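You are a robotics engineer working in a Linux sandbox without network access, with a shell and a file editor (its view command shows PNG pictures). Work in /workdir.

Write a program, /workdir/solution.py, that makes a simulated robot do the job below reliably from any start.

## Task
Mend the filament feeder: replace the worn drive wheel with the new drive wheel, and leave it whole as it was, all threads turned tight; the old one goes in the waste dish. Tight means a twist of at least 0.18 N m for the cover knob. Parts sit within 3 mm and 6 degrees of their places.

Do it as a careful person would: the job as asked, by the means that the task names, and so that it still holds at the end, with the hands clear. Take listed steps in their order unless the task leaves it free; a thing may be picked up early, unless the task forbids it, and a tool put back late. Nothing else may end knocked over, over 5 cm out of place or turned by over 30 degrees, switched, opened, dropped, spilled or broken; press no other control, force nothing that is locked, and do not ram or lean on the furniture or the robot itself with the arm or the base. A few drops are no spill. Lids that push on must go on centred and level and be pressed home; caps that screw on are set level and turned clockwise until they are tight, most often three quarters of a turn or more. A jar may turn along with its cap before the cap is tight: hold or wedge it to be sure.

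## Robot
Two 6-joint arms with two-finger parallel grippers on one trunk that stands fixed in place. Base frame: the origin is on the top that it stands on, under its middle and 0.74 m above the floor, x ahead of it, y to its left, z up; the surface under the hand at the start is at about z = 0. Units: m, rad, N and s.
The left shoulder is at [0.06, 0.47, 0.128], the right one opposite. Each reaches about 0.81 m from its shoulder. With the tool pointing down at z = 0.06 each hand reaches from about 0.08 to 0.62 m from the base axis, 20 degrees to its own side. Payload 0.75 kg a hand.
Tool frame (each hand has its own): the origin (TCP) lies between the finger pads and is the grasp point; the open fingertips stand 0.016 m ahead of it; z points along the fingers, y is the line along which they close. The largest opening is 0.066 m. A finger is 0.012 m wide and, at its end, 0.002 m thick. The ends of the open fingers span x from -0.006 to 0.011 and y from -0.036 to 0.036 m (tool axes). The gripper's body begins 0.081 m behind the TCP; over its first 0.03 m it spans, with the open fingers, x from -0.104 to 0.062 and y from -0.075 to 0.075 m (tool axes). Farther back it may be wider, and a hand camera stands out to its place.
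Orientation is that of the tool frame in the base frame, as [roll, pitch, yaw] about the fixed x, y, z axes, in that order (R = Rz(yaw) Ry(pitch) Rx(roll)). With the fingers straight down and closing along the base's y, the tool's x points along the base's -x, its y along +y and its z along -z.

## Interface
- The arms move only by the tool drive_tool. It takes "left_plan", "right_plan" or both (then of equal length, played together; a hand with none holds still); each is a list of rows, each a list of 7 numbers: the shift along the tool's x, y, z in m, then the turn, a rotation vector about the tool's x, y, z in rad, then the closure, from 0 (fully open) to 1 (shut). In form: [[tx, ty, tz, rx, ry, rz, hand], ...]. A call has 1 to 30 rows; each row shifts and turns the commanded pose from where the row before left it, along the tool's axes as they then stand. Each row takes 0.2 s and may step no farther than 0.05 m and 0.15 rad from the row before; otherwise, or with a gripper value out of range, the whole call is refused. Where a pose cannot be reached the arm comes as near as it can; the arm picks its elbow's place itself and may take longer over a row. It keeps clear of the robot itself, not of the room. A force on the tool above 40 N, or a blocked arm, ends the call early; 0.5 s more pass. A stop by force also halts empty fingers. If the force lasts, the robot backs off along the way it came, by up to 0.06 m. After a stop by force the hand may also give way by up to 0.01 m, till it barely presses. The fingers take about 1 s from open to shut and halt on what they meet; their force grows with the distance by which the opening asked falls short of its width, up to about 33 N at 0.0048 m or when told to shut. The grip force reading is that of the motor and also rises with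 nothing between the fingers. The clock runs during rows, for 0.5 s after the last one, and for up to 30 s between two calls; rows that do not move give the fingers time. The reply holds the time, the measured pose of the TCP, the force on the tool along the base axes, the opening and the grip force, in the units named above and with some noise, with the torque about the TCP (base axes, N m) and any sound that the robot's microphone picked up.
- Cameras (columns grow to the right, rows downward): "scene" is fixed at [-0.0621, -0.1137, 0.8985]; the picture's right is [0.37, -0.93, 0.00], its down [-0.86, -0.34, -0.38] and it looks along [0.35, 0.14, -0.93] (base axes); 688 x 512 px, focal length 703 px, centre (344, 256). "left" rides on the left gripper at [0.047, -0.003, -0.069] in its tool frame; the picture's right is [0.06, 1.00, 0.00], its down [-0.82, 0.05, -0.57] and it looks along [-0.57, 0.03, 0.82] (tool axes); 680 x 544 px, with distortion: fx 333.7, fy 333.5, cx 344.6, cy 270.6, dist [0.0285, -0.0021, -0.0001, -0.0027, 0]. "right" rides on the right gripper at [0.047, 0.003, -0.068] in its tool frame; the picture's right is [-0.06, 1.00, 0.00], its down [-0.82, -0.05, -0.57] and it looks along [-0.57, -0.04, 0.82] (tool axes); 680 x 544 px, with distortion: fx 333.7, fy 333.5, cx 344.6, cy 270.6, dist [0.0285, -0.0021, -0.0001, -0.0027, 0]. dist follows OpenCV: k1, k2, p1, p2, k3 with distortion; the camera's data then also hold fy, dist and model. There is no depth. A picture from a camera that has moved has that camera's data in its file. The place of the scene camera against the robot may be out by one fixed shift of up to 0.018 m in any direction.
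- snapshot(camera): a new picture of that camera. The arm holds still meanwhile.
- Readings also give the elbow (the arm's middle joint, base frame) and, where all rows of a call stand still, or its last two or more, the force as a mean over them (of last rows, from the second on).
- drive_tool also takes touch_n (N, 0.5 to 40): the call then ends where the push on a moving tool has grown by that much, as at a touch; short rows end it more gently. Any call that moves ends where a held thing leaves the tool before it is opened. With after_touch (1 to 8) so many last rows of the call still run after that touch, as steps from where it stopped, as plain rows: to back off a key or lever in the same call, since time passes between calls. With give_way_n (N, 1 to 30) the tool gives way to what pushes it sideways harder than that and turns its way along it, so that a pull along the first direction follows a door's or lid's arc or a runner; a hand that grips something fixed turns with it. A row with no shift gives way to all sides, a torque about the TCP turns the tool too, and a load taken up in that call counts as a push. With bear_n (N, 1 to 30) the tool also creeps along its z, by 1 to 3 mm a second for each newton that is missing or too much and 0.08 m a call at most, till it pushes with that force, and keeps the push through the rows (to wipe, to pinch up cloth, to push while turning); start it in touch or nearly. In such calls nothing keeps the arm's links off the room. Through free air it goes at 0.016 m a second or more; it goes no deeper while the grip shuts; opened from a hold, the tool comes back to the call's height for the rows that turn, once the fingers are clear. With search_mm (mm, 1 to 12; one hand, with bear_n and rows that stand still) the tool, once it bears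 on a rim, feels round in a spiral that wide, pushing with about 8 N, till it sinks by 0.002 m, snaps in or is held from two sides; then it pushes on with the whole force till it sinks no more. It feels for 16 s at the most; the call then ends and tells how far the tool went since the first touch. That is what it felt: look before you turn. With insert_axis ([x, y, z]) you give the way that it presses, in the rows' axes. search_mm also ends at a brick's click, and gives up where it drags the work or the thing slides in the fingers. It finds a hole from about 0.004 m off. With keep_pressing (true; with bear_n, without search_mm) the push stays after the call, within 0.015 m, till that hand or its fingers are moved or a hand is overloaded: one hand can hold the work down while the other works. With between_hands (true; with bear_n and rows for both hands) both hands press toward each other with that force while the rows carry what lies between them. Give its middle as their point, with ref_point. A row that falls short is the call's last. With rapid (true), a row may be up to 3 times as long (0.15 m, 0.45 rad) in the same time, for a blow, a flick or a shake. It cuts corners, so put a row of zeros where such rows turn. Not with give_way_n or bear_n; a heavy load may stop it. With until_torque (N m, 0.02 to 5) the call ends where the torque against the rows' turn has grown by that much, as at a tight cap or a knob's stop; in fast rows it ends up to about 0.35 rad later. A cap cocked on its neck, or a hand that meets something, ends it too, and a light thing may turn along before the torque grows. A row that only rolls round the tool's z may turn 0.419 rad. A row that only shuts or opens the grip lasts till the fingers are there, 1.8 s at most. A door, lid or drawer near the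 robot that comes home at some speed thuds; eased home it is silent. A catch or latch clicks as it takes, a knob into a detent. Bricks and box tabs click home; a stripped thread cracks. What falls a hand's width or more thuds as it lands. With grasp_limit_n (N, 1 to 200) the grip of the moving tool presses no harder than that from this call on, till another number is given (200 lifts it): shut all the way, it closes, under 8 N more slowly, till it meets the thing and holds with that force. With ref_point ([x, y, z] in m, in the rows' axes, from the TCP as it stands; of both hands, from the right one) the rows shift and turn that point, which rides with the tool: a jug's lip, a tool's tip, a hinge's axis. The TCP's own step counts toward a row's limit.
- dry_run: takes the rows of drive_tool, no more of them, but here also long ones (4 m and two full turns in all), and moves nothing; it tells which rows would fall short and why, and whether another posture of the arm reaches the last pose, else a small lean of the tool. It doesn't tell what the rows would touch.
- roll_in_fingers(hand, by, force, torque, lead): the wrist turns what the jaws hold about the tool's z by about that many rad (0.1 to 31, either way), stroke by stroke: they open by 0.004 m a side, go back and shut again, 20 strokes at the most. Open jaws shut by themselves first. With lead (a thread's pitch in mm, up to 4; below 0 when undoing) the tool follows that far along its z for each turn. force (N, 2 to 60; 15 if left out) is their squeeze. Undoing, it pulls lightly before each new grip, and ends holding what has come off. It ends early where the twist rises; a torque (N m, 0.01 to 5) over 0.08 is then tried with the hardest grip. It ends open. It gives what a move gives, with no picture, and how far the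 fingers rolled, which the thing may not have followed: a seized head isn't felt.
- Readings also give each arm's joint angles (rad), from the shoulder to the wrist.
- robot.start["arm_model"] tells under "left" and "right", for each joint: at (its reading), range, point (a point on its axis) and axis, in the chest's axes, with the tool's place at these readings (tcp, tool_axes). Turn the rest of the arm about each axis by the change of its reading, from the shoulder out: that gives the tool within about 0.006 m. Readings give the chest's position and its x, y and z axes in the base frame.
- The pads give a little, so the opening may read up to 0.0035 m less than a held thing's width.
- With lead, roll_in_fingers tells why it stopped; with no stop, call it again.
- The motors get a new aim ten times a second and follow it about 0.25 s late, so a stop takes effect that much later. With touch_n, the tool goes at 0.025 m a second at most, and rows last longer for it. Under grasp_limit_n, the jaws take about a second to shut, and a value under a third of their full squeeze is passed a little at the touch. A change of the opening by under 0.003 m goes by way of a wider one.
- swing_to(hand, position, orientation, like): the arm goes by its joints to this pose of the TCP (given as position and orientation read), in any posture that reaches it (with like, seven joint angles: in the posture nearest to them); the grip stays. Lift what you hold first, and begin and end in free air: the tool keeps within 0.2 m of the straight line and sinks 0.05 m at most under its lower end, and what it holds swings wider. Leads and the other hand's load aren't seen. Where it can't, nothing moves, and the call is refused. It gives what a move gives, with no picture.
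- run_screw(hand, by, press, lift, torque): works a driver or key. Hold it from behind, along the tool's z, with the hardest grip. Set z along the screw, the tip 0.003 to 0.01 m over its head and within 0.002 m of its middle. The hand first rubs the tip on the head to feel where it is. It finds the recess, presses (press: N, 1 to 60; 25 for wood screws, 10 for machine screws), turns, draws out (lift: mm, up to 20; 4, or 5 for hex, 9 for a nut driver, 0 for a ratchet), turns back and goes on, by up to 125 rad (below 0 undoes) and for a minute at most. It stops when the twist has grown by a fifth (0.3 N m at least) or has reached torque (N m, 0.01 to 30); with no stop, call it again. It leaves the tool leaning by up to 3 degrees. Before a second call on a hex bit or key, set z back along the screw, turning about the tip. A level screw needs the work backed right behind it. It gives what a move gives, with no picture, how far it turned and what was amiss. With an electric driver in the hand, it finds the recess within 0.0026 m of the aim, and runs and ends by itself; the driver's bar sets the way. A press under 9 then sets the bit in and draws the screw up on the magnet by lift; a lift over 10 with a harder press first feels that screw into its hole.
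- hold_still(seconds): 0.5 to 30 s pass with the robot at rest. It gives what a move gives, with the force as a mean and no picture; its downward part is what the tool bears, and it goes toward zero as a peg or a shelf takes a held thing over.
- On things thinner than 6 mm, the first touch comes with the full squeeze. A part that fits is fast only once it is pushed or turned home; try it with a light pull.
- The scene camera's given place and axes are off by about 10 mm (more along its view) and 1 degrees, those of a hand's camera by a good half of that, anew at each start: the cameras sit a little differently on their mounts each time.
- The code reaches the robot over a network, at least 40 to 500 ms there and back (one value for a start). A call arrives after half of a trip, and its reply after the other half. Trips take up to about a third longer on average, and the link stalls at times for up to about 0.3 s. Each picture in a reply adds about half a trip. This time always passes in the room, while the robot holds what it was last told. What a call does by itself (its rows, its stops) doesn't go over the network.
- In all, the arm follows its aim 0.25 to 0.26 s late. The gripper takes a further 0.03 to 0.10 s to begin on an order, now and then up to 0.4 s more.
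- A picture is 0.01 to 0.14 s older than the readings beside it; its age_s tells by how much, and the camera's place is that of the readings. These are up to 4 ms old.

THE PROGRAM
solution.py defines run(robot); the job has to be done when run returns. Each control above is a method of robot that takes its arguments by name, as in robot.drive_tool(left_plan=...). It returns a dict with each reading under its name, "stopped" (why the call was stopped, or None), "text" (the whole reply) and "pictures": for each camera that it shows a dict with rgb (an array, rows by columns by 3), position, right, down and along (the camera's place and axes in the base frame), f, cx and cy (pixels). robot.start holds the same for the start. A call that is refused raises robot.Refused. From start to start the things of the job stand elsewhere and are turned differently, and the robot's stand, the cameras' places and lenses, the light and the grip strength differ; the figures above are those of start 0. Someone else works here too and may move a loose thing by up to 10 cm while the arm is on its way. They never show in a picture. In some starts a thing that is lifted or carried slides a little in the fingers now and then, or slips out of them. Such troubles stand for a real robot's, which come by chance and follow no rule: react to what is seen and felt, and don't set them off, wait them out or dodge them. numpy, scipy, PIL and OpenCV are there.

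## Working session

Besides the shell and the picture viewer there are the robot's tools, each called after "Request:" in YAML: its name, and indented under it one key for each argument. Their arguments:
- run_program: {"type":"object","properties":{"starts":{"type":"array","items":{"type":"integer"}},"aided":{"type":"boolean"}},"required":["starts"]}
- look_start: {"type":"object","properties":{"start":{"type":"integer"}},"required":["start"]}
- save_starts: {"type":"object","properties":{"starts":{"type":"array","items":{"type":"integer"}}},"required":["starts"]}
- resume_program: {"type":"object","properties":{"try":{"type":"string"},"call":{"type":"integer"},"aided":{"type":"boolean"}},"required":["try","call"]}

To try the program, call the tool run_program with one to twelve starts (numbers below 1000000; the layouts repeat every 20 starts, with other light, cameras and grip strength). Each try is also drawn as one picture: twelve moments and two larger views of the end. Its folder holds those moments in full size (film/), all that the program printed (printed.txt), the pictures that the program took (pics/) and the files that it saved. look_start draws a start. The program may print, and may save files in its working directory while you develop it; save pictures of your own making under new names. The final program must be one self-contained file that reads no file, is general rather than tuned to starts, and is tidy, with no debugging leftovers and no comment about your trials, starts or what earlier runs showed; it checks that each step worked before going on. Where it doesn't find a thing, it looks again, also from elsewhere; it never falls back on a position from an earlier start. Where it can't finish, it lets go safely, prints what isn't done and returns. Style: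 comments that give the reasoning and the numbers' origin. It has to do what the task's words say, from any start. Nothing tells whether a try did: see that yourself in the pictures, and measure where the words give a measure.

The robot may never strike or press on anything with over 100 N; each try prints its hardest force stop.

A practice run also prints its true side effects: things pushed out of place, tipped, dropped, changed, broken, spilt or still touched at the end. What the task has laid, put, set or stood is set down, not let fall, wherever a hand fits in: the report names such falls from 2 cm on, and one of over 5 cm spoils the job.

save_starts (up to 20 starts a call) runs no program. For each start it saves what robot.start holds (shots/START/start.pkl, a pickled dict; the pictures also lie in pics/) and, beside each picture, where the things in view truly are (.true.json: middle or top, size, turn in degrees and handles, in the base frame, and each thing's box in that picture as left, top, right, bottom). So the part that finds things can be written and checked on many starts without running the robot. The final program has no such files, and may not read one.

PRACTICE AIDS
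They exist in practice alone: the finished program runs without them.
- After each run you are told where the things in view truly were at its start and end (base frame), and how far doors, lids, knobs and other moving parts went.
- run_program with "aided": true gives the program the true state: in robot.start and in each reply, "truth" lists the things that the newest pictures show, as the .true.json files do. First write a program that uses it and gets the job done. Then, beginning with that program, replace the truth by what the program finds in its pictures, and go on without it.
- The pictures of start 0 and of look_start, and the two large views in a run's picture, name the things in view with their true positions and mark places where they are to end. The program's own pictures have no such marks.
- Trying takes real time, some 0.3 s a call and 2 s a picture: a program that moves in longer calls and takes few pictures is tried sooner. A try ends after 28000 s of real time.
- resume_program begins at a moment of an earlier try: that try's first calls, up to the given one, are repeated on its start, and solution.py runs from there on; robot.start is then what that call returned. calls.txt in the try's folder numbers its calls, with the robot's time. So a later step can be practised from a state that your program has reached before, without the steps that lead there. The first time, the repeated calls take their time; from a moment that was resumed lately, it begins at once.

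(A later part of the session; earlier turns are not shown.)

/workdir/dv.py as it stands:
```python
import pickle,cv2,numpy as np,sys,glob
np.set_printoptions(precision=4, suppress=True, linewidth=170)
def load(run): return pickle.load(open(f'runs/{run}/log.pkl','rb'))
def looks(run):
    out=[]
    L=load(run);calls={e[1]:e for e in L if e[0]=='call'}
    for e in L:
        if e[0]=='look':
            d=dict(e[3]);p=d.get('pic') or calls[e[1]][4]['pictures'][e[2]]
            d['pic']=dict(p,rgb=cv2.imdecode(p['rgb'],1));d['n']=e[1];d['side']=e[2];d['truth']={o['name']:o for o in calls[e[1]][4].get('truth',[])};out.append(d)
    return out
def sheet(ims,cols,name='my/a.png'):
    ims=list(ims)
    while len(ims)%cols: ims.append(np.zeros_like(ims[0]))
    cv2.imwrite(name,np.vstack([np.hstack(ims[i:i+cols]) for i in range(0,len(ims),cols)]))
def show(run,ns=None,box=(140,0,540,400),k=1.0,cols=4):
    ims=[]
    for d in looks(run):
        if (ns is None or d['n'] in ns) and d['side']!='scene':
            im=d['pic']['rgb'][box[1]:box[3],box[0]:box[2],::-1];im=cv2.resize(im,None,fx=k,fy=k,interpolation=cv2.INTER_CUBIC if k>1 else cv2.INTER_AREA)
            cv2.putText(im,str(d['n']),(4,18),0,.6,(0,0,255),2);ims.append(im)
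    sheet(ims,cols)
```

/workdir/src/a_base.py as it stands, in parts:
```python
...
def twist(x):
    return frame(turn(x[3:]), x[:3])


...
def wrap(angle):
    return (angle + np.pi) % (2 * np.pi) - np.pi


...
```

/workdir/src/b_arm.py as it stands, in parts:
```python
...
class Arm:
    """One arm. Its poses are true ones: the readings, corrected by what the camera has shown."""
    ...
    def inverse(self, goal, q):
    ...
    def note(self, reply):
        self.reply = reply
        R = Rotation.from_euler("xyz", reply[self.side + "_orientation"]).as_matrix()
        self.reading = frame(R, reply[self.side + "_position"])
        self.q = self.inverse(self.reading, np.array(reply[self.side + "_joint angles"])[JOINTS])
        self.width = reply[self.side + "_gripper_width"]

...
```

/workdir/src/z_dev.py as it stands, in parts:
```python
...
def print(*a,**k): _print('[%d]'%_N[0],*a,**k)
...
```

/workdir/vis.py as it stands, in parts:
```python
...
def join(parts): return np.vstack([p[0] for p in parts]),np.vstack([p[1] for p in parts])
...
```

View /workdir/my/a.png

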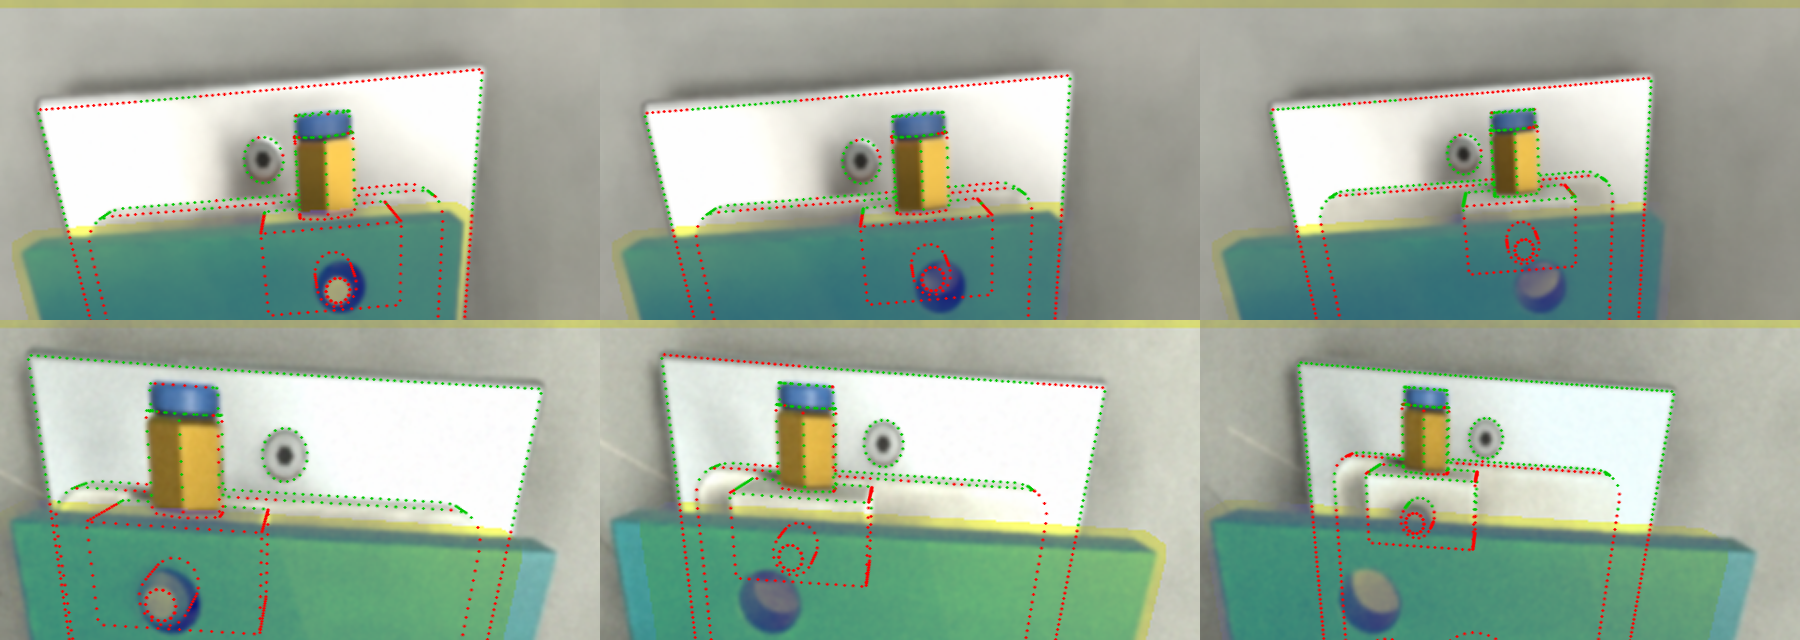

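```bash
cd /workdir && cat > t8.py <<'E'
from tv import *
run,side=sys.argv[1],sys.argv[2];L=load(run)
class R: start=dict(L[0][1],pictures={k:dict(p,rgb=cv2.imdecode(p['rgb'],1)) for k,p in L[0][1]['pictures'].items()})
a=Arm(R,side);T=a.reading.copy();c=a.q.copy();np.set_printoptions(precision=1,suppress=True,linewidth=200,floatmode='fixed',sign=' ')
rng=[tuple(map(int,r.split('-'))) for r in sys.argv[3:]]
for e in L:
    if e[0]=='call' and e[2]=='drive_tool' and side+'_plan' in e[3]:
        q0,c0,p0=a.q.copy(),c.copy(),a.reading[:3,3].copy();a.note(e[4])
        for r in e[3][side+'_plan']:T=T@twist(np.array(r[:6]));c=a.inverse(T,c)
        if any(lo<=e[1]<=hi for lo,hi in rng):
            f=lambda x:' '.join('%6.1f'%v for v in np.clip(x*1000,-999,999))
            print('%3d'%e[1],'dq',f(a.q-q0),'| c-q',f(c-a.q),'| dp',f(a.reading[:3,3]-p0),'w%.0f'%(a.width*1000))
E
python3 t8.py 012_start2 right 11-50 75-90 141-162 190-203
```

```text
 11 dq    0.0   -1.6   41.8   -1.7  -49.1    1.5 | c-q   -1.0  -13.9   11.9    6.4   -8.8   -2.5 | dp    0.2   -0.4  -11.7 w38
 13 dq    2.1    8.3   47.5   -7.9  -63.4    5.2 | c-q    3.7    6.6    8.6    1.2   -4.1    5.8 | dp    0.7    0.3  -17.8 w38
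 15 dq    2.4    8.1   16.6   -0.4  -16.5    2.9 | c-q    2.5    6.2    8.7    3.6   -7.8   -3.8 | dp   -1.4   -0.8   -8.6 w38
 18 dq    4.1    6.9    6.9   -4.5  -16.6    4.4 | c-q   -0.1    2.6   13.4    4.1  -11.8   -5.3 | dp   -0.5    1.6   -5.2 w38
 19 dq   -3.8  -10.7    4.9    6.1   -6.8   -2.4 | c-q   -4.2  -28.8    9.4    4.9   -9.5   -5.3 | dp    0.6    0.0    3.5 w38
 20 dq    3.1   10.4   -0.2   -9.1    4.0    7.5 | c-q   -0.5    6.2    3.0    5.6   -4.6   -8.4 | dp    0.0   -1.0   -4.7 w38
 21 dq   -3.0   -4.6    1.8    6.5   -6.0   -6.7 | c-q   -4.7  -30.8    1.8    9.0   -6.0   -6.1 | dp    0.4    0.7    1.6 w38
 22 dq   -0.7   -1.5    0.7    1.1    1.7   -4.0 | c-q   -4.0  -29.2    1.1    7.9   -7.7   -2.2 | dp   -0.1   -0.5    0.5 w26
 23 dq   -1.1   -0.4   -0.8    7.5   -0.3 -999.0 | c-q   -2.6  -28.9    2.0   -1.2   -7.2   -8.8 | dp   -0.9    0.7    0.4 w25
 24 dq   -1.7   -1.1    1.5   -2.3   -4.3  -10.1 | c-q   -0.9  -27.8    0.5    1.1   -3.0    1.3 | dp    1.3    0.0    0.1 w38
 25 dq    0.1   -0.3   -2.9    0.6    2.2  999.0 | c-q   -1.4  -27.4    3.3    2.2   -5.2    0.9 | dp    0.1    0.3    1.0 w38
 27 dq    2.8    8.5   -4.5   -7.1   10.6    1.6 | c-q    0.8    4.4   -2.0    5.9   -1.5   -9.0 | dp   -0.3   -1.0   -2.6 w38
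 28 dq    1.9   -0.1   -0.1   -3.2   -0.4   -1.3 | c-q   -1.1    4.5   -1.9    9.1   -1.2   -7.7 | dp   -0.2    0.2    0.1 w25
 29 dq   -0.2    4.0   -7.4    1.0    9.4 -999.0 | c-q   -0.6    0.4    5.7    6.5  -10.6  -10.9 | dp   -0.2    0.2    0.3 w25
 30 dq    0.0   -0.3   -0.3    0.1    1.5   -1.0 | c-q   -0.6    0.7    6.0    6.4  -12.1   -9.9 | dp   -0.1   -0.2    0.2 w38
 31 dq    0.0    1.4   -0.6    0.8  -11.3  999.0 | c-q   -1.0   -0.7    6.4    7.2   -0.8   -0.1 | dp    0.8    2.2   -0.5 w38
 33 dq   -1.6  -11.8   10.1    2.8   -1.3   11.6 | c-q   -4.1  -29.5    8.7    8.2   -3.3   -5.3 | dp   -0.6   -2.2    2.5 w38
 34 dq   -1.1    4.4    2.0    2.4   -2.7  -14.6 | c-q   -0.2    7.4    0.4    3.6   -1.8   -4.0 | dp    0.0   -0.1   -2.6 w38
 35 dq    1.1    0.6    0.2   -2.1   -0.6    1.7 | c-q   -1.3    6.9    0.2    5.6   -1.2   -5.7 | dp   -0.1    0.1   -0.3 w25
 36 dq    1.6    0.6   -2.6   -1.6    3.3 -999.0 | c-q   -2.5    6.2    3.0    5.5   -4.5  -15.3 | dp   -0.5    0.3    0.5 w25
 37 dq   -0.3    0.1    0.9   -0.9    0.3   -0.1 | c-q   -2.2    6.1    2.1    6.5   -4.8  -15.2 | dp    0.2   -0.4   -0.3 w38
 38 dq   -0.4    4.0   -2.9    1.8    0.5  999.0 | c-q   -2.1    2.2    4.8    6.4   -5.3   -0.7 | dp    0.2    0.5   -1.0 w38
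 40 dq    0.3   -9.0    5.7   -2.7   -4.4   18.9 | c-q   -1.7  -27.4    4.6    4.6   -0.2   -7.1 | dp    0.2   -0.6    2.5 w38
 41 dq   -0.2    0.0   -0.4    0.0    0.4   -0.2 | c-q   -1.5  -27.4    5.0    4.6   -0.6   -6.9 | dp    0.1    0.0    0.1 w25
 42 dq    0.7   -2.1    2.0    0.2   -1.9 -999.0 | c-q   -1.8  -25.4    3.1    2.7    1.3   -8.1 | dp   -0.5    0.1    0.4 w25
 43 dq    0.8    0.2   -1.0   -1.9    3.0    0.2 | c-q   -2.6  -25.6    4.1    4.6   -1.6   -8.3 | dp   -0.1   -0.3    0.2 w38
 44 dq   -0.8   -0.6    1.0   -0.3    0.6  999.0 | c-q   -2.1  -24.9    3.0    6.5   -2.3   -4.0 | dp    0.4   -0.6    0.0 w38
 46 dq   -2.3    5.6   -5.2    5.3    1.1   -5.6 | c-q   -2.6    8.8   -8.9    6.2    1.1   -3.9 | dp    0.4    1.0   -1.1 w38
 47 dq    1.1    0.1   -4.2   -2.1    3.3    0.5 | c-q    1.8   -8.5   -8.3    3.0    1.2   -4.4 | dp    0.1    0.5    1.2 w38
 48 dq    0.3   -0.1   -1.2   -0.1    0.3   -1.7 | c-q   -1.0   -8.2    7.0    5.1   -4.8   -2.2 | dp    0.0    0.3    0.4 w38
 49 dq   -0.1   -0.2    0.7   -0.0   -0.5   -0.1 | c-q   -0.6   -8.1    4.4    5.0    1.5    2.6 | dp    0.0   -0.1   -0.1 w38
 50 dq   -0.8   -0.1    1.1    1.3    3.0    7.9 | c-q    0.2   -8.0    3.2    3.7   -1.5   -5.3 | dp   -0.2   -0.9   -0.3 w25
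 76 dq    0.4   -1.4   -0.8   -1.3    0.5   12.7 | c-q   -5.3   -6.9    7.9    6.5   -5.1   -2.0 | dp    0.1    0.1    0.9 w38
 77 dq   -1.2    9.2    0.9   -0.2   -1.1   -1.0 | c-q   -4.0    5.9    5.7    8.9   -3.3  -11.4 | dp    0.5   -0.4   -4.5 w38
 78 dq   -0.3   -4.7    0.5    3.2    4.9   -1.2 | c-q   -4.0  -32.4    5.5    5.8   -5.2  -10.3 | dp   -0.8   -0.8    2.0 w38
 79 dq   -2.1   -0.2   -3.0   -2.7   -4.6   -3.5 | c-q   -1.8  -12.9    8.1    3.1   -9.8   -6.8 | dp    2.0    1.1    1.0 w38
 80 dq   -1.3   -0.1    0.8   -2.9    1.5   -0.6 | c-q   -0.5  -12.8    7.2    6.0  -11.2   -6.2 | dp    0.9   -0.9   -0.2 w25
 81 dq    4.8   -0.9    0.3    2.3   -1.6 -999.0 | c-q   -4.9  -12.1    7.1    2.0   -9.5   -6.0 | dp   -2.5    1.3    0.3 w25
 82 dq   -0.9   -1.9    2.7   -2.4   -4.6   -0.3 | c-q   -4.0  -10.2    4.4    4.4   -4.9   -5.7 | dp    0.9   -0.1    0.1 w38
 83 dq   -1.8    0.5   -0.5   -0.4   -1.2  999.0 | c-q   -2.6  -10.6    4.7    6.5   -3.8    0.6 | dp    1.1   -0.1   -0.1 w38
 85 dq    0.1    8.6  -16.4    2.7   14.5   -8.7 | c-q   -4.0    4.5   -0.3    9.6   -4.2   -6.6 | dp    0.0    1.5    0.8 w38
 86 dq    0.0    0.3    3.9    0.3    0.7    0.0 | c-q   -4.1  -14.9   15.3    9.2   -8.0  -11.5 | dp   -0.5   -1.1   -1.3 w38
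 87 dq   -0.2   -0.5    1.4   -0.0   -1.0   -0.1 | c-q   -3.9  -14.1   12.1    9.2   -1.5  -11.4 | dp    0.0   -0.2   -0.2 w38
 88 dq    0.0    0.0    0.3    0.1    0.7    0.0 | c-q   -3.9  -14.5   13.7    9.2   -7.9  -11.3 | dp   -0.1   -0.2   -0.1 w38
 89 dq   -0.1   -1.2   10.5    1.9  -11.4   -0.4 | c-q   -3.8  -13.3    3.2    7.3    3.5  -11.0 | dp   -0.5   -0.4   -2.5 w25
 90 dq   -2.5   -0.3   -0.9   -0.5    3.1 -999.0 | c-q   -1.0  -13.1    4.3    6.1    0.4   -4.2 | dp    0.9   -0.7    0.4 w25
141 dq  -14.7  137.7  174.0   14.3 -291.5   -6.0 | c-q   -4.7    4.9   10.9   13.2   -8.6  -12.4 | dp    1.9   -1.2  -95.2 w25
143 dq   -3.8   40.9   48.3   16.9 -111.2  -14.4 | c-q   -2.2    6.5    6.4    8.2   -1.7  -10.0 | dp   -1.4    0.9  -25.9 w25
144 dq    0.7    7.0    2.5   -1.3   -5.3    0.5 | c-q   -0.3    5.9    7.4    7.5   -6.2   -8.0 | dp   -0.1   -0.6   -3.0 w25
145 dq   -0.1    6.7    0.8    0.0   -7.6   -0.2 | c-q   -2.5    5.6    9.9    9.3   -8.5   -7.4 | dp    0.1    0.5   -2.5 w25
146 dq   -1.0    6.7    4.4    2.3  -12.0   -2.5 | c-q    1.5    5.5    8.8    4.0   -6.3   -5.1 | dp    0.0    0.0   -3.3 w25
147 dq   -0.3    2.7    2.4   -1.2   -6.9    0.5 | c-q    0.8    9.4    9.6    7.6   -9.2   -8.1 | dp    0.3    0.1   -1.5 w25
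148 dq    3.4    1.0   -0.7   -6.6   -1.2    6.6 | c-q    0.5   15.0   13.4   13.0  -17.9  -14.3 | dp   -0.1    0.4   -0.2 w25
149 dq    1.0   -1.1    1.2   -4.4    4.1    3.8 | c-q   -0.6  -11.4   -0.8   10.8   -2.8  -11.4 | dp    0.2   -1.2    0.1 w25
150 dq   -0.8   -0.1   -0.7    0.0    0.8    0.2 | c-q    0.2  -11.3   -0.0   10.8   -3.7  -11.6 | dp    0.3    0.1    0.2 w39
151 dq   -0.7  -92.0  -53.2   -1.5  138.1   -0.6 | c-q    0.4  -19.9   -4.0    7.9   -1.9   -7.5 | dp    0.6    0.1   44.4 w39
153 dq   -2.0 -112.4 -167.8    1.0  282.4   -5.1 | c-q    0.4  -21.2   -3.8    5.1   -3.0   -3.8 | dp    0.6   -0.6   84.5 w39
154 dq -211.3  428.4 -576.1   -5.9  171.3 -999.0 | c-q   -3.0    3.4   -1.6    5.6   -5.3   -3.5 | dp  111.6  101.3   -5.3 w39
155 dq   -0.2    0.1   -1.1    0.6    3.9   -0.3 | c-q   -2.8    3.3   -0.6    5.0   -9.2   -3.2 | dp   -0.2   -0.5    0.3 w65
156 dq    0.3  -11.8   42.9   -0.2  -57.6    8.1 | c-q   -0.9  -30.7   10.6    7.8   -6.7   -1.9 | dp    0.2    1.0   -7.3 w65
158 dq   -0.3   23.3   45.9    6.3  -58.2   -1.0 | c-q   -4.5    6.2    6.9    7.2   -1.4  -11.1 | dp   -1.1    0.2  -24.4 w65
160 dq   -0.8    7.7   19.6   -6.4  -22.1   -6.2 | c-q   -3.0    5.7   10.1    7.2   -9.4   -4.6 | dp    1.2   -1.5   -9.3 w65
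162 dq   -0.2    5.4   11.2    6.1  -22.8    3.5 | c-q    0.6    5.4   13.5    7.9  -11.7    0.6 | dp   -0.6    1.6   -5.8 w65
190 dq    0.2    4.8   88.9    7.5 -107.4    2.0 | c-q   -5.9    8.3    4.4   10.4   -4.3   -5.3 | dp   -1.6    0.3  -28.7 w30
192 dq    0.2   13.0   45.2   -0.0  -58.2    3.5 | c-q   -1.4    2.0   15.7    8.6  -16.5   -1.2 | dp   -0.3   -0.6  -19.3 w30
194 dq   -0.7    3.3   42.1    2.0  -56.2   -0.0 | c-q   -0.3    5.9    9.4    6.7  -10.6   -6.1 | dp   -0.3   -0.7  -13.7 w30
196 dq    0.1    7.4    3.6    2.0  -11.5   -0.5 | c-q   -1.0    5.6   10.3    6.7  -10.8   -5.6 | dp   -0.1    1.0   -4.5 w30
198 dq    0.5    0.9    0.3    0.4    1.0    2.4 | c-q   -1.4    4.7   10.0    6.2  -11.8   -8.0 | dp   -0.4   -0.2   -0.5 w17
199 dq   -0.6   -6.6    0.7    2.2    1.3   -2.3 | c-q   -0.8  -30.5   -8.8    6.6    5.0   -3.9 | dp   -0.2   -0.1    2.9 w17
201 dq    2.6   -3.8   -8.2   -4.1   12.7    5.8 | c-q   -0.2  -31.8   -7.7    6.9    4.0   -5.9 | dp   -0.4    0.1    4.1 w17
203 dq   -0.9  -12.4  -33.3   -1.1   50.2   -2.8 | c-q   -6.0  -28.8   -9.8   10.3    5.0   -5.9 | dp    0.5   -0.5   15.4 w17
```

```bash
cd /workdir && cat > t9.py <<'E'
from tv import *
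L=load('012_start2');C=[e[4] for e in L if e[0]=='call' and e[2]=='drive_tool']
for k in('left_position','left_orientation','left_joint angles'):
    X=np.array([c[k] for c in C[10:100]]);X=wrap(X-X[0]);print(k,X.std(0)*1000,np.diff(X,axis=0).std(0)*1000/1.414)
for e in L:
    if e[0]=='call' and e[2]=='drive_tool' and 141<=e[1]<=162:print(e[1],e[4]['right_position'],e[4]['right_orientation'],e[4]['right_joint angles'],e[4]['right_elbow'])
print(L[0][1]['arm_model']['right'])
print([k for k in L[10][4]] if L[10][0]=='call' else L[10])
for e in L:
    if e[0]=='call' and e[2]=='snapshot' and e[1] in(16,17):print({k:v for k,v in e[4].items() if k!='pictures'},{k:v for k,v in e[4]['pictures']['right'].items() if k!='rgb'})
E
python3 t9.py
```

```text
left_position [0.0786 0.1043 0.4196] [0.0184 0.0335 0.0339]
left_orientation [0.8636 1.0667 0.2678] [0.1829 0.2096 0.106 ]
left_joint angles [0.     1.3597 0.     0.     0.     0.     0.4081] [0.     0.2096 0.     0.     0.     0.     0.0745]
141 [0.101, -0.1306, 0.0568] [-3.131, 0.018, 2.51] [1.456, 0.115, 0.0, 2.03, -0.01, 1.014, 2.093] [0.071, -0.377, 0.4189]
143 [0.0996, -0.1297, 0.0309] [3.14, -0.005, 2.511] [1.452, 0.155, 0.0, 2.077, 0.005, 0.904, 2.079] [0.072, -0.3649, 0.415]
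144 [0.0995, -0.1303, 0.0279] [-3.14, -0.002, 2.512] [1.452, 0.162, 0.0, 2.08, 0.005, 0.899, 2.079] [0.0731, -0.3631, 0.414]
145 [0.0996, -0.1298, 0.0254] [-3.14, -0.002, 2.512] [1.452, 0.169, 0.0, 2.08, 0.005, 0.892, 2.079] [0.0731, -0.3612, 0.414]
146 [0.0996, -0.1298, 0.0221] [-3.14, -0.004, 2.512] [1.452, 0.176, 0.0, 2.086, 0.005, 0.878, 2.079] [0.0729, -0.3601, 0.4129]
147 [0.0999, -0.1297, 0.0206] [-3.142, -0.004, 2.512] [1.452, 0.18, 0.0, 2.087, 0.005, 0.873, 2.079] [0.073, -0.3588, 0.413]
148 [0.0998, -0.1293, 0.0204] [3.138, 0.0, 2.513] [1.456, 0.18, 0.0, 2.089, -0.002, 0.869, 2.084] [0.073, -0.3588, 0.413]
149 [0.1, -0.1305, 0.0205] [3.14, 0.005, 2.513] [1.456, 0.178, 0.0, 2.089, -0.005, 0.874, 2.087] [0.073, -0.3588, 0.413]
150 [0.1003, -0.1304, 0.0207] [3.14, 0.005, 2.512] [1.456, 0.178, 0.0, 2.089, -0.007, 0.874, 2.089] [0.073, -0.3588, 0.413]
151 [0.1009, -0.1303, 0.0651] [3.133, 0.003, 2.512] [1.456, 0.087, 0.0, 2.035, -0.007, 1.014, 2.089] [0.0698, -0.3848, 0.422]
153 [0.1015, -0.1309, 0.1496] [3.135, 0.004, 2.513] [1.452, -0.026, 0.0, 1.868, -0.007, 1.295, 2.082] [0.066, -0.4188, 0.429]
154 [0.2131, -0.0296, 0.1443] [-3.126, -0.016, -2.093] [1.241, 0.403, 0.0, 1.29, -0.012, 1.466, 0.194] [0.1161, -0.3071, 0.3811]
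155 [0.2129, -0.0301, 0.1446] [-3.126, -0.019, -2.093] [1.241, 0.403, 0.0, 1.29, -0.012, 1.471, 0.192] [0.1161, -0.3071, 0.3811]
156 [0.2131, -0.0291, 0.1373] [-3.131, 0.007, -2.1] [1.241, 0.391, 0.0, 1.332, -0.012, 1.414, 0.201] [0.1149, -0.3099, 0.3831]
158 [0.212, -0.0289, 0.1129] [-3.135, -0.005, -2.1] [1.241, 0.415, 0.0, 1.379, -0.005, 1.356, 0.199] [0.117, -0.304, 0.3792]
160 [0.2132, -0.0304, 0.1036] [-3.128, -0.009, -2.093] [1.241, 0.422, 0.0, 1.396, -0.012, 1.333, 0.194] [0.117, -0.3021, 0.377]
162 [0.2126, -0.0288, 0.0978] [-3.135, -0.004, -2.098] [1.241, 0.428, 0.0, 1.408, -0.005, 1.311, 0.197] [0.118, -0.3009, 0.3759]
{'at': [0.86027, 0.01292, 0.0, 1.38562, 0.00087, 1.75458, 0.8594], 'range': [[-3.05433, 3.05433], [-1.81514, 1.22173], [0.0, 0.0], [0.03491, 3.10669], [-3.05433, 3.05433], [-1.8326, 2.19911], [-3.05433, 3.05433]], 'point': [[0.06, -0.47, -0.048], [0.06, -0.47, 0.0], [0.06, -0.47, 0.0], [0.1014, -0.4219, 0.2992], [0.2299, -0.2726, 0.3335], [0.2941, -0.1979, 0.3506], [0.2933, -0.1987, 0.2459]], 'axis': [[0.0, 0.0, 1.0], [-0.7581, 0.6522, 0.0], [0.0, 0.0, 0.0], [-0.7581, 0.6522, 0.0], [0.6425, 0.7468, 0.1714], [-0.7582, 0.6521, 0.0009], [-0.0082, -0.0082, -0.9999]], 'slides': [False, False, False, False, False, False, False], 'tcp': [0.2926, -0.1995, 0.1509], 'tool_axes': [[-1.0, -0.0002, 0.0074], [-0.0003, 1.0, -0.0082], [-0.0074, -0.0082, -0.9999]]}
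('look', 7, 'right', {'pose': array([[-0.3136, -0.9495,  0.0016,  0.2105],
       [-0.949 ,  0.3134, -0.0353, -0.0402],
       [ 0.033 , -0.0126, -0.9994,  0.1365],
       [ 0.    ,  0.    ,  0.    ,  1.    ]]), 'mount': array([[-0.0605, -0.8165, -0.5742,  0.056 ],
       [ 0.9982, -0.0504, -0.0336,  0.0062],
       [-0.0015, -0.5752,  0.818 , -0.0742],
       [ 0.    ,  0.    ,  0.    ,  1.    ]]), 'reading': array([[-0.3136, -0.9495,  0.0016,  0.2105],
       [-0.949 ,  0.3134, -0.0353, -0.0402],
       [ 0.033 , -0.0126, -0.9994,  0.1365],
       [ 0.    ,  0.    ,  0.    ,  1.    ]]), 'width': 0.0659})
{'stopped': None, 'text': 'taken', 'taken': '', 'truth': [{'name': 'filament feeder', 'centre': [0.209, -0.031, 0.05], 'size': [0.11, 0.09, 0.099], 'yaw': 59.0, 'tilt': 0, 'foot_top_z': [0.0, 0.099]}, {'name': 'new drive wheel', 'centre': [0.064, 0.184, 0.008], 'size': [0.018, 0.018, 0.015], 'yaw': 18.0, 'tilt': 0, 'foot_top_z': [0.0, 0.015]}, {'name': 'feeder cover', 'centre': [0.21, -0.031, 0.082], 'size': [0.08, 0.052, 0.008], 'yaw': 59.0, 'tilt': 0, 'foot_top_z': [0.078, 0.086]}, {'name': 'cover knob', 'centre': [0.226, -0.042, 0.092], 'size': [0.027, 0.027, 0.013], 'yaw': 59.0, 'tilt': 0, 'foot_top_z': [0.086, 0.099]}, {'name': 'worn drive wheel', 'centre': [0.209, -0.031, 0.068], 'size': [0.018, 0.018, 0.015], 'yaw': 59.0, 'tilt': 0, 'foot_top_z': [0.06, 0.075]}, {'name': 'waste', 'top': [0.192, -0.23, 0.004], 'size': [0.114, 0.094], 'yaw': 87.0}, {'name': 'waste dish', 'centre': [0.192, -0.23, 0.011], 'size': [0.12, 0.1, 0.022], 'yaw': 87.0, 'tilt': 0, 'foot_top_z': [0.0, 0.022]}, {'name': 'spares dish', 'centre': [0.213, 0.242, 0.007], 'size': [0.12, 0.1, 0.013], 'yaw': 97.0, 'tilt': 0, 'foot_top_z': [0.0, 0.013]}]} {'position': array([ 0.1848, -0.0173,  0.1784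]), 'right': array([0.484 , 0.8751, 0.0011]), 'down': array([ 0.7067, -0.3916,  0.5892]), 'along': array([ 0.516 , -0.2845, -0.808 ]), 'f': 333.7, 'cx': 344.6, 'cy': 270.6, 'fy': 333.5, 'dist': array([ 0.0285, -0.0021, -0.0001, -0.0027,  0.    ]), 'model': 'radial', 'age_s': 0.028}
{'stopped': None, 'text': 'taken', 'taken': '', 'truth': [{'name': 'filament feeder', 'centre': [0.209, -0.031, 0.05], 'size': [0.11, 0.09, 0.099], 'yaw': 59.0, 'tilt': 0, 'foot_top_z': [0.0, 0.099]}, {'name': 'new drive wheel', 'centre': [0.064, 0.184, 0.008], 'size': [0.018, 0.018, 0.015], 'yaw': 18.0, 'tilt': 0, 'foot_top_z': [0.0, 0.015]}, {'name': 'feeder cover', 'centre': [0.21, -0.031, 0.082], 'size': [0.08, 0.052, 0.008], 'yaw': 59.0, 'tilt': 0, 'foot_top_z': [0.078, 0.086]}, {'name': 'cover knob', 'centre': [0.226, -0.042, 0.092], 'size': [0.027, 0.027, 0.013], 'yaw': 59.0, 'tilt': 0, 'foot_top_z': [0.086, 0.099]}, {'name': 'worn drive wheel', 'centre': [0.209, -0.031, 0.068], 'size': [0.018, 0.018, 0.015], 'yaw': 59.0, 'tilt': 0, 'foot_top_z': [0.06, 0.075]}, {'name': 'waste', 'top': [0.192, -0.23, 0.004], 'size': [0.114, 0.094], 'yaw': 87.0}, {'name': 'waste dish', 'centre': [0.192, -0.23, 0.011], 'size': [0.12, 0.1, 0.022], 'yaw': 87.0, 'tilt': 0, 'foot_top_z': [0.0, 0.022]}, {'name': 'spares dish', 'centre': [0.213, 0.242, 0.007], 'size': [0.12, 0.1, 0.013], 'yaw': 97.0, 'tilt': 0, 'foot_top_z': [0.0, 0.013]}]} {'position': array([ 0.1847, -0.0174,  0.178 ]), 'right': array([0.4839, 0.8751, 0.0004]), 'down': array([ 0.7069, -0.3911,  0.5893]), 'along': array([ 0.5159, -0.285 , -0.8079]), 'f': 333.7, 'cx': 344.6, 'cy': 270.6, 'fy': 333.5, 'dist': array([ 0.0285, -0.0021, -0.0001, -0.0027,  0.    ]), 'model': 'radial', 'age_s': 0.055}
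```

```bash
cd /workdir && cat > t9.py <<'E'
from tv import *
for run,side in(('012_start2','right'),('012_start1','right'),('011_start0','left')):
    L=load(run);C=[e[4] for e in L if e[0]=='call' and e[2]=='drive_tool']
    Q=np.array([c[side+'_joint angles'] for c in C])
    for j in(0,1,3,4,5,6):
        u=np.unique(Q[:,j]);steps=np.arange(.0011,.006,.000002);sc=[abs(np.exp(2j*np.pi*u/s).mean()) for s in steps];k=np.argmax(sc)
        m=np.median(Q[:,j]);print(run,j,len(u),'%.5f %.2f'%(steps[k],sc[k]),(u[np.abs(u-m)<.016]*1000).round().astype(int))
E
python3 t9.py
```

```text
012_start2 0 28 0.00234 0.51 [1199 1201 1203 1204 1206 1208 1210 1211]
012_start2 1 56 0.00234 0.58 [379 382 384 386 387 389 391 393 394 396 398 400 401 403 407 408 410]
012_start2 3 70 0.00234 0.56 [1407 1408 1410 1412 1414 1419 1421 1422 1424 1426 1428 1431 1433]
012_start2 4 23 0.00236 0.51 [-30 -26 -24 -23 -21 -19 -17 -16 -14 -12 -10  -9  -7  -5  -3  -2]
012_start2 5 76 0.00234 0.57 [1311 1312 1314 1316 1318 1319 1321 1323 1325 1326 1328 1330 1332 1333 1335 1337 1339 1340]
012_start2 6 71 0.00230 0.41 []
012_start1 0 24 0.00234 0.54 [1203 1204 1206 1208 1210 1211 1213 1215 1216 1220 1222 1223]
012_start1 1 40 0.00234 0.58 [489 492 494 496 497 499 501 503 504 506 508 510]
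012_start1 3 48 0.00234 0.48 [1230 1234 1236 1237 1239 1241 1243 1244 1246 1248 1250 1253 1257 1258]
012_start1 4 39 0.00235 0.57 [14 16 17 19 21 23 24 26 28 30 31 33 35 37 38 40]
012_start1 5 52 0.00234 0.55 [1377 1379 1381 1382 1384 1386 1388 1389 1391 1393 1395 1396 1398 1400 1403]
012_start1 6 53 0.00234 0.60 [1611 1614 1616 1618 1620 1621 1623 1625 1627 1630 1632 1635 1637 1639]
011_start0 0 28 0.00175 0.57 [1220 1222 1223 1225 1227 1229 1230 1232 1234 1236 1237 1239 1241]
011_start0 1 38 0.00234 0.60 [340 344 347 349 351 353 354 356 358]
011_start0 3 50 0.00234 0.59 [1482 1484 1487 1489 1491 1492 1494 1496 1497 1499 1501 1503 1504 1508]
011_start0 4 28 0.00234 0.58 [-44 -42 -40 -38 -37 -35 -33 -31 -30 -28 -26 -24 -23]
011_start0 5 52 0.00234 0.54 [1250 1251 1253 1255 1257 1258 1260 1262 1264 1265 1267 1269 1271 1272 1276 1278 1279]
011_start0 6 57 0.00229 0.46 [-346 -344 -342 -340 -339 -337 -335 -333 -332 -330 -328 -323]
```

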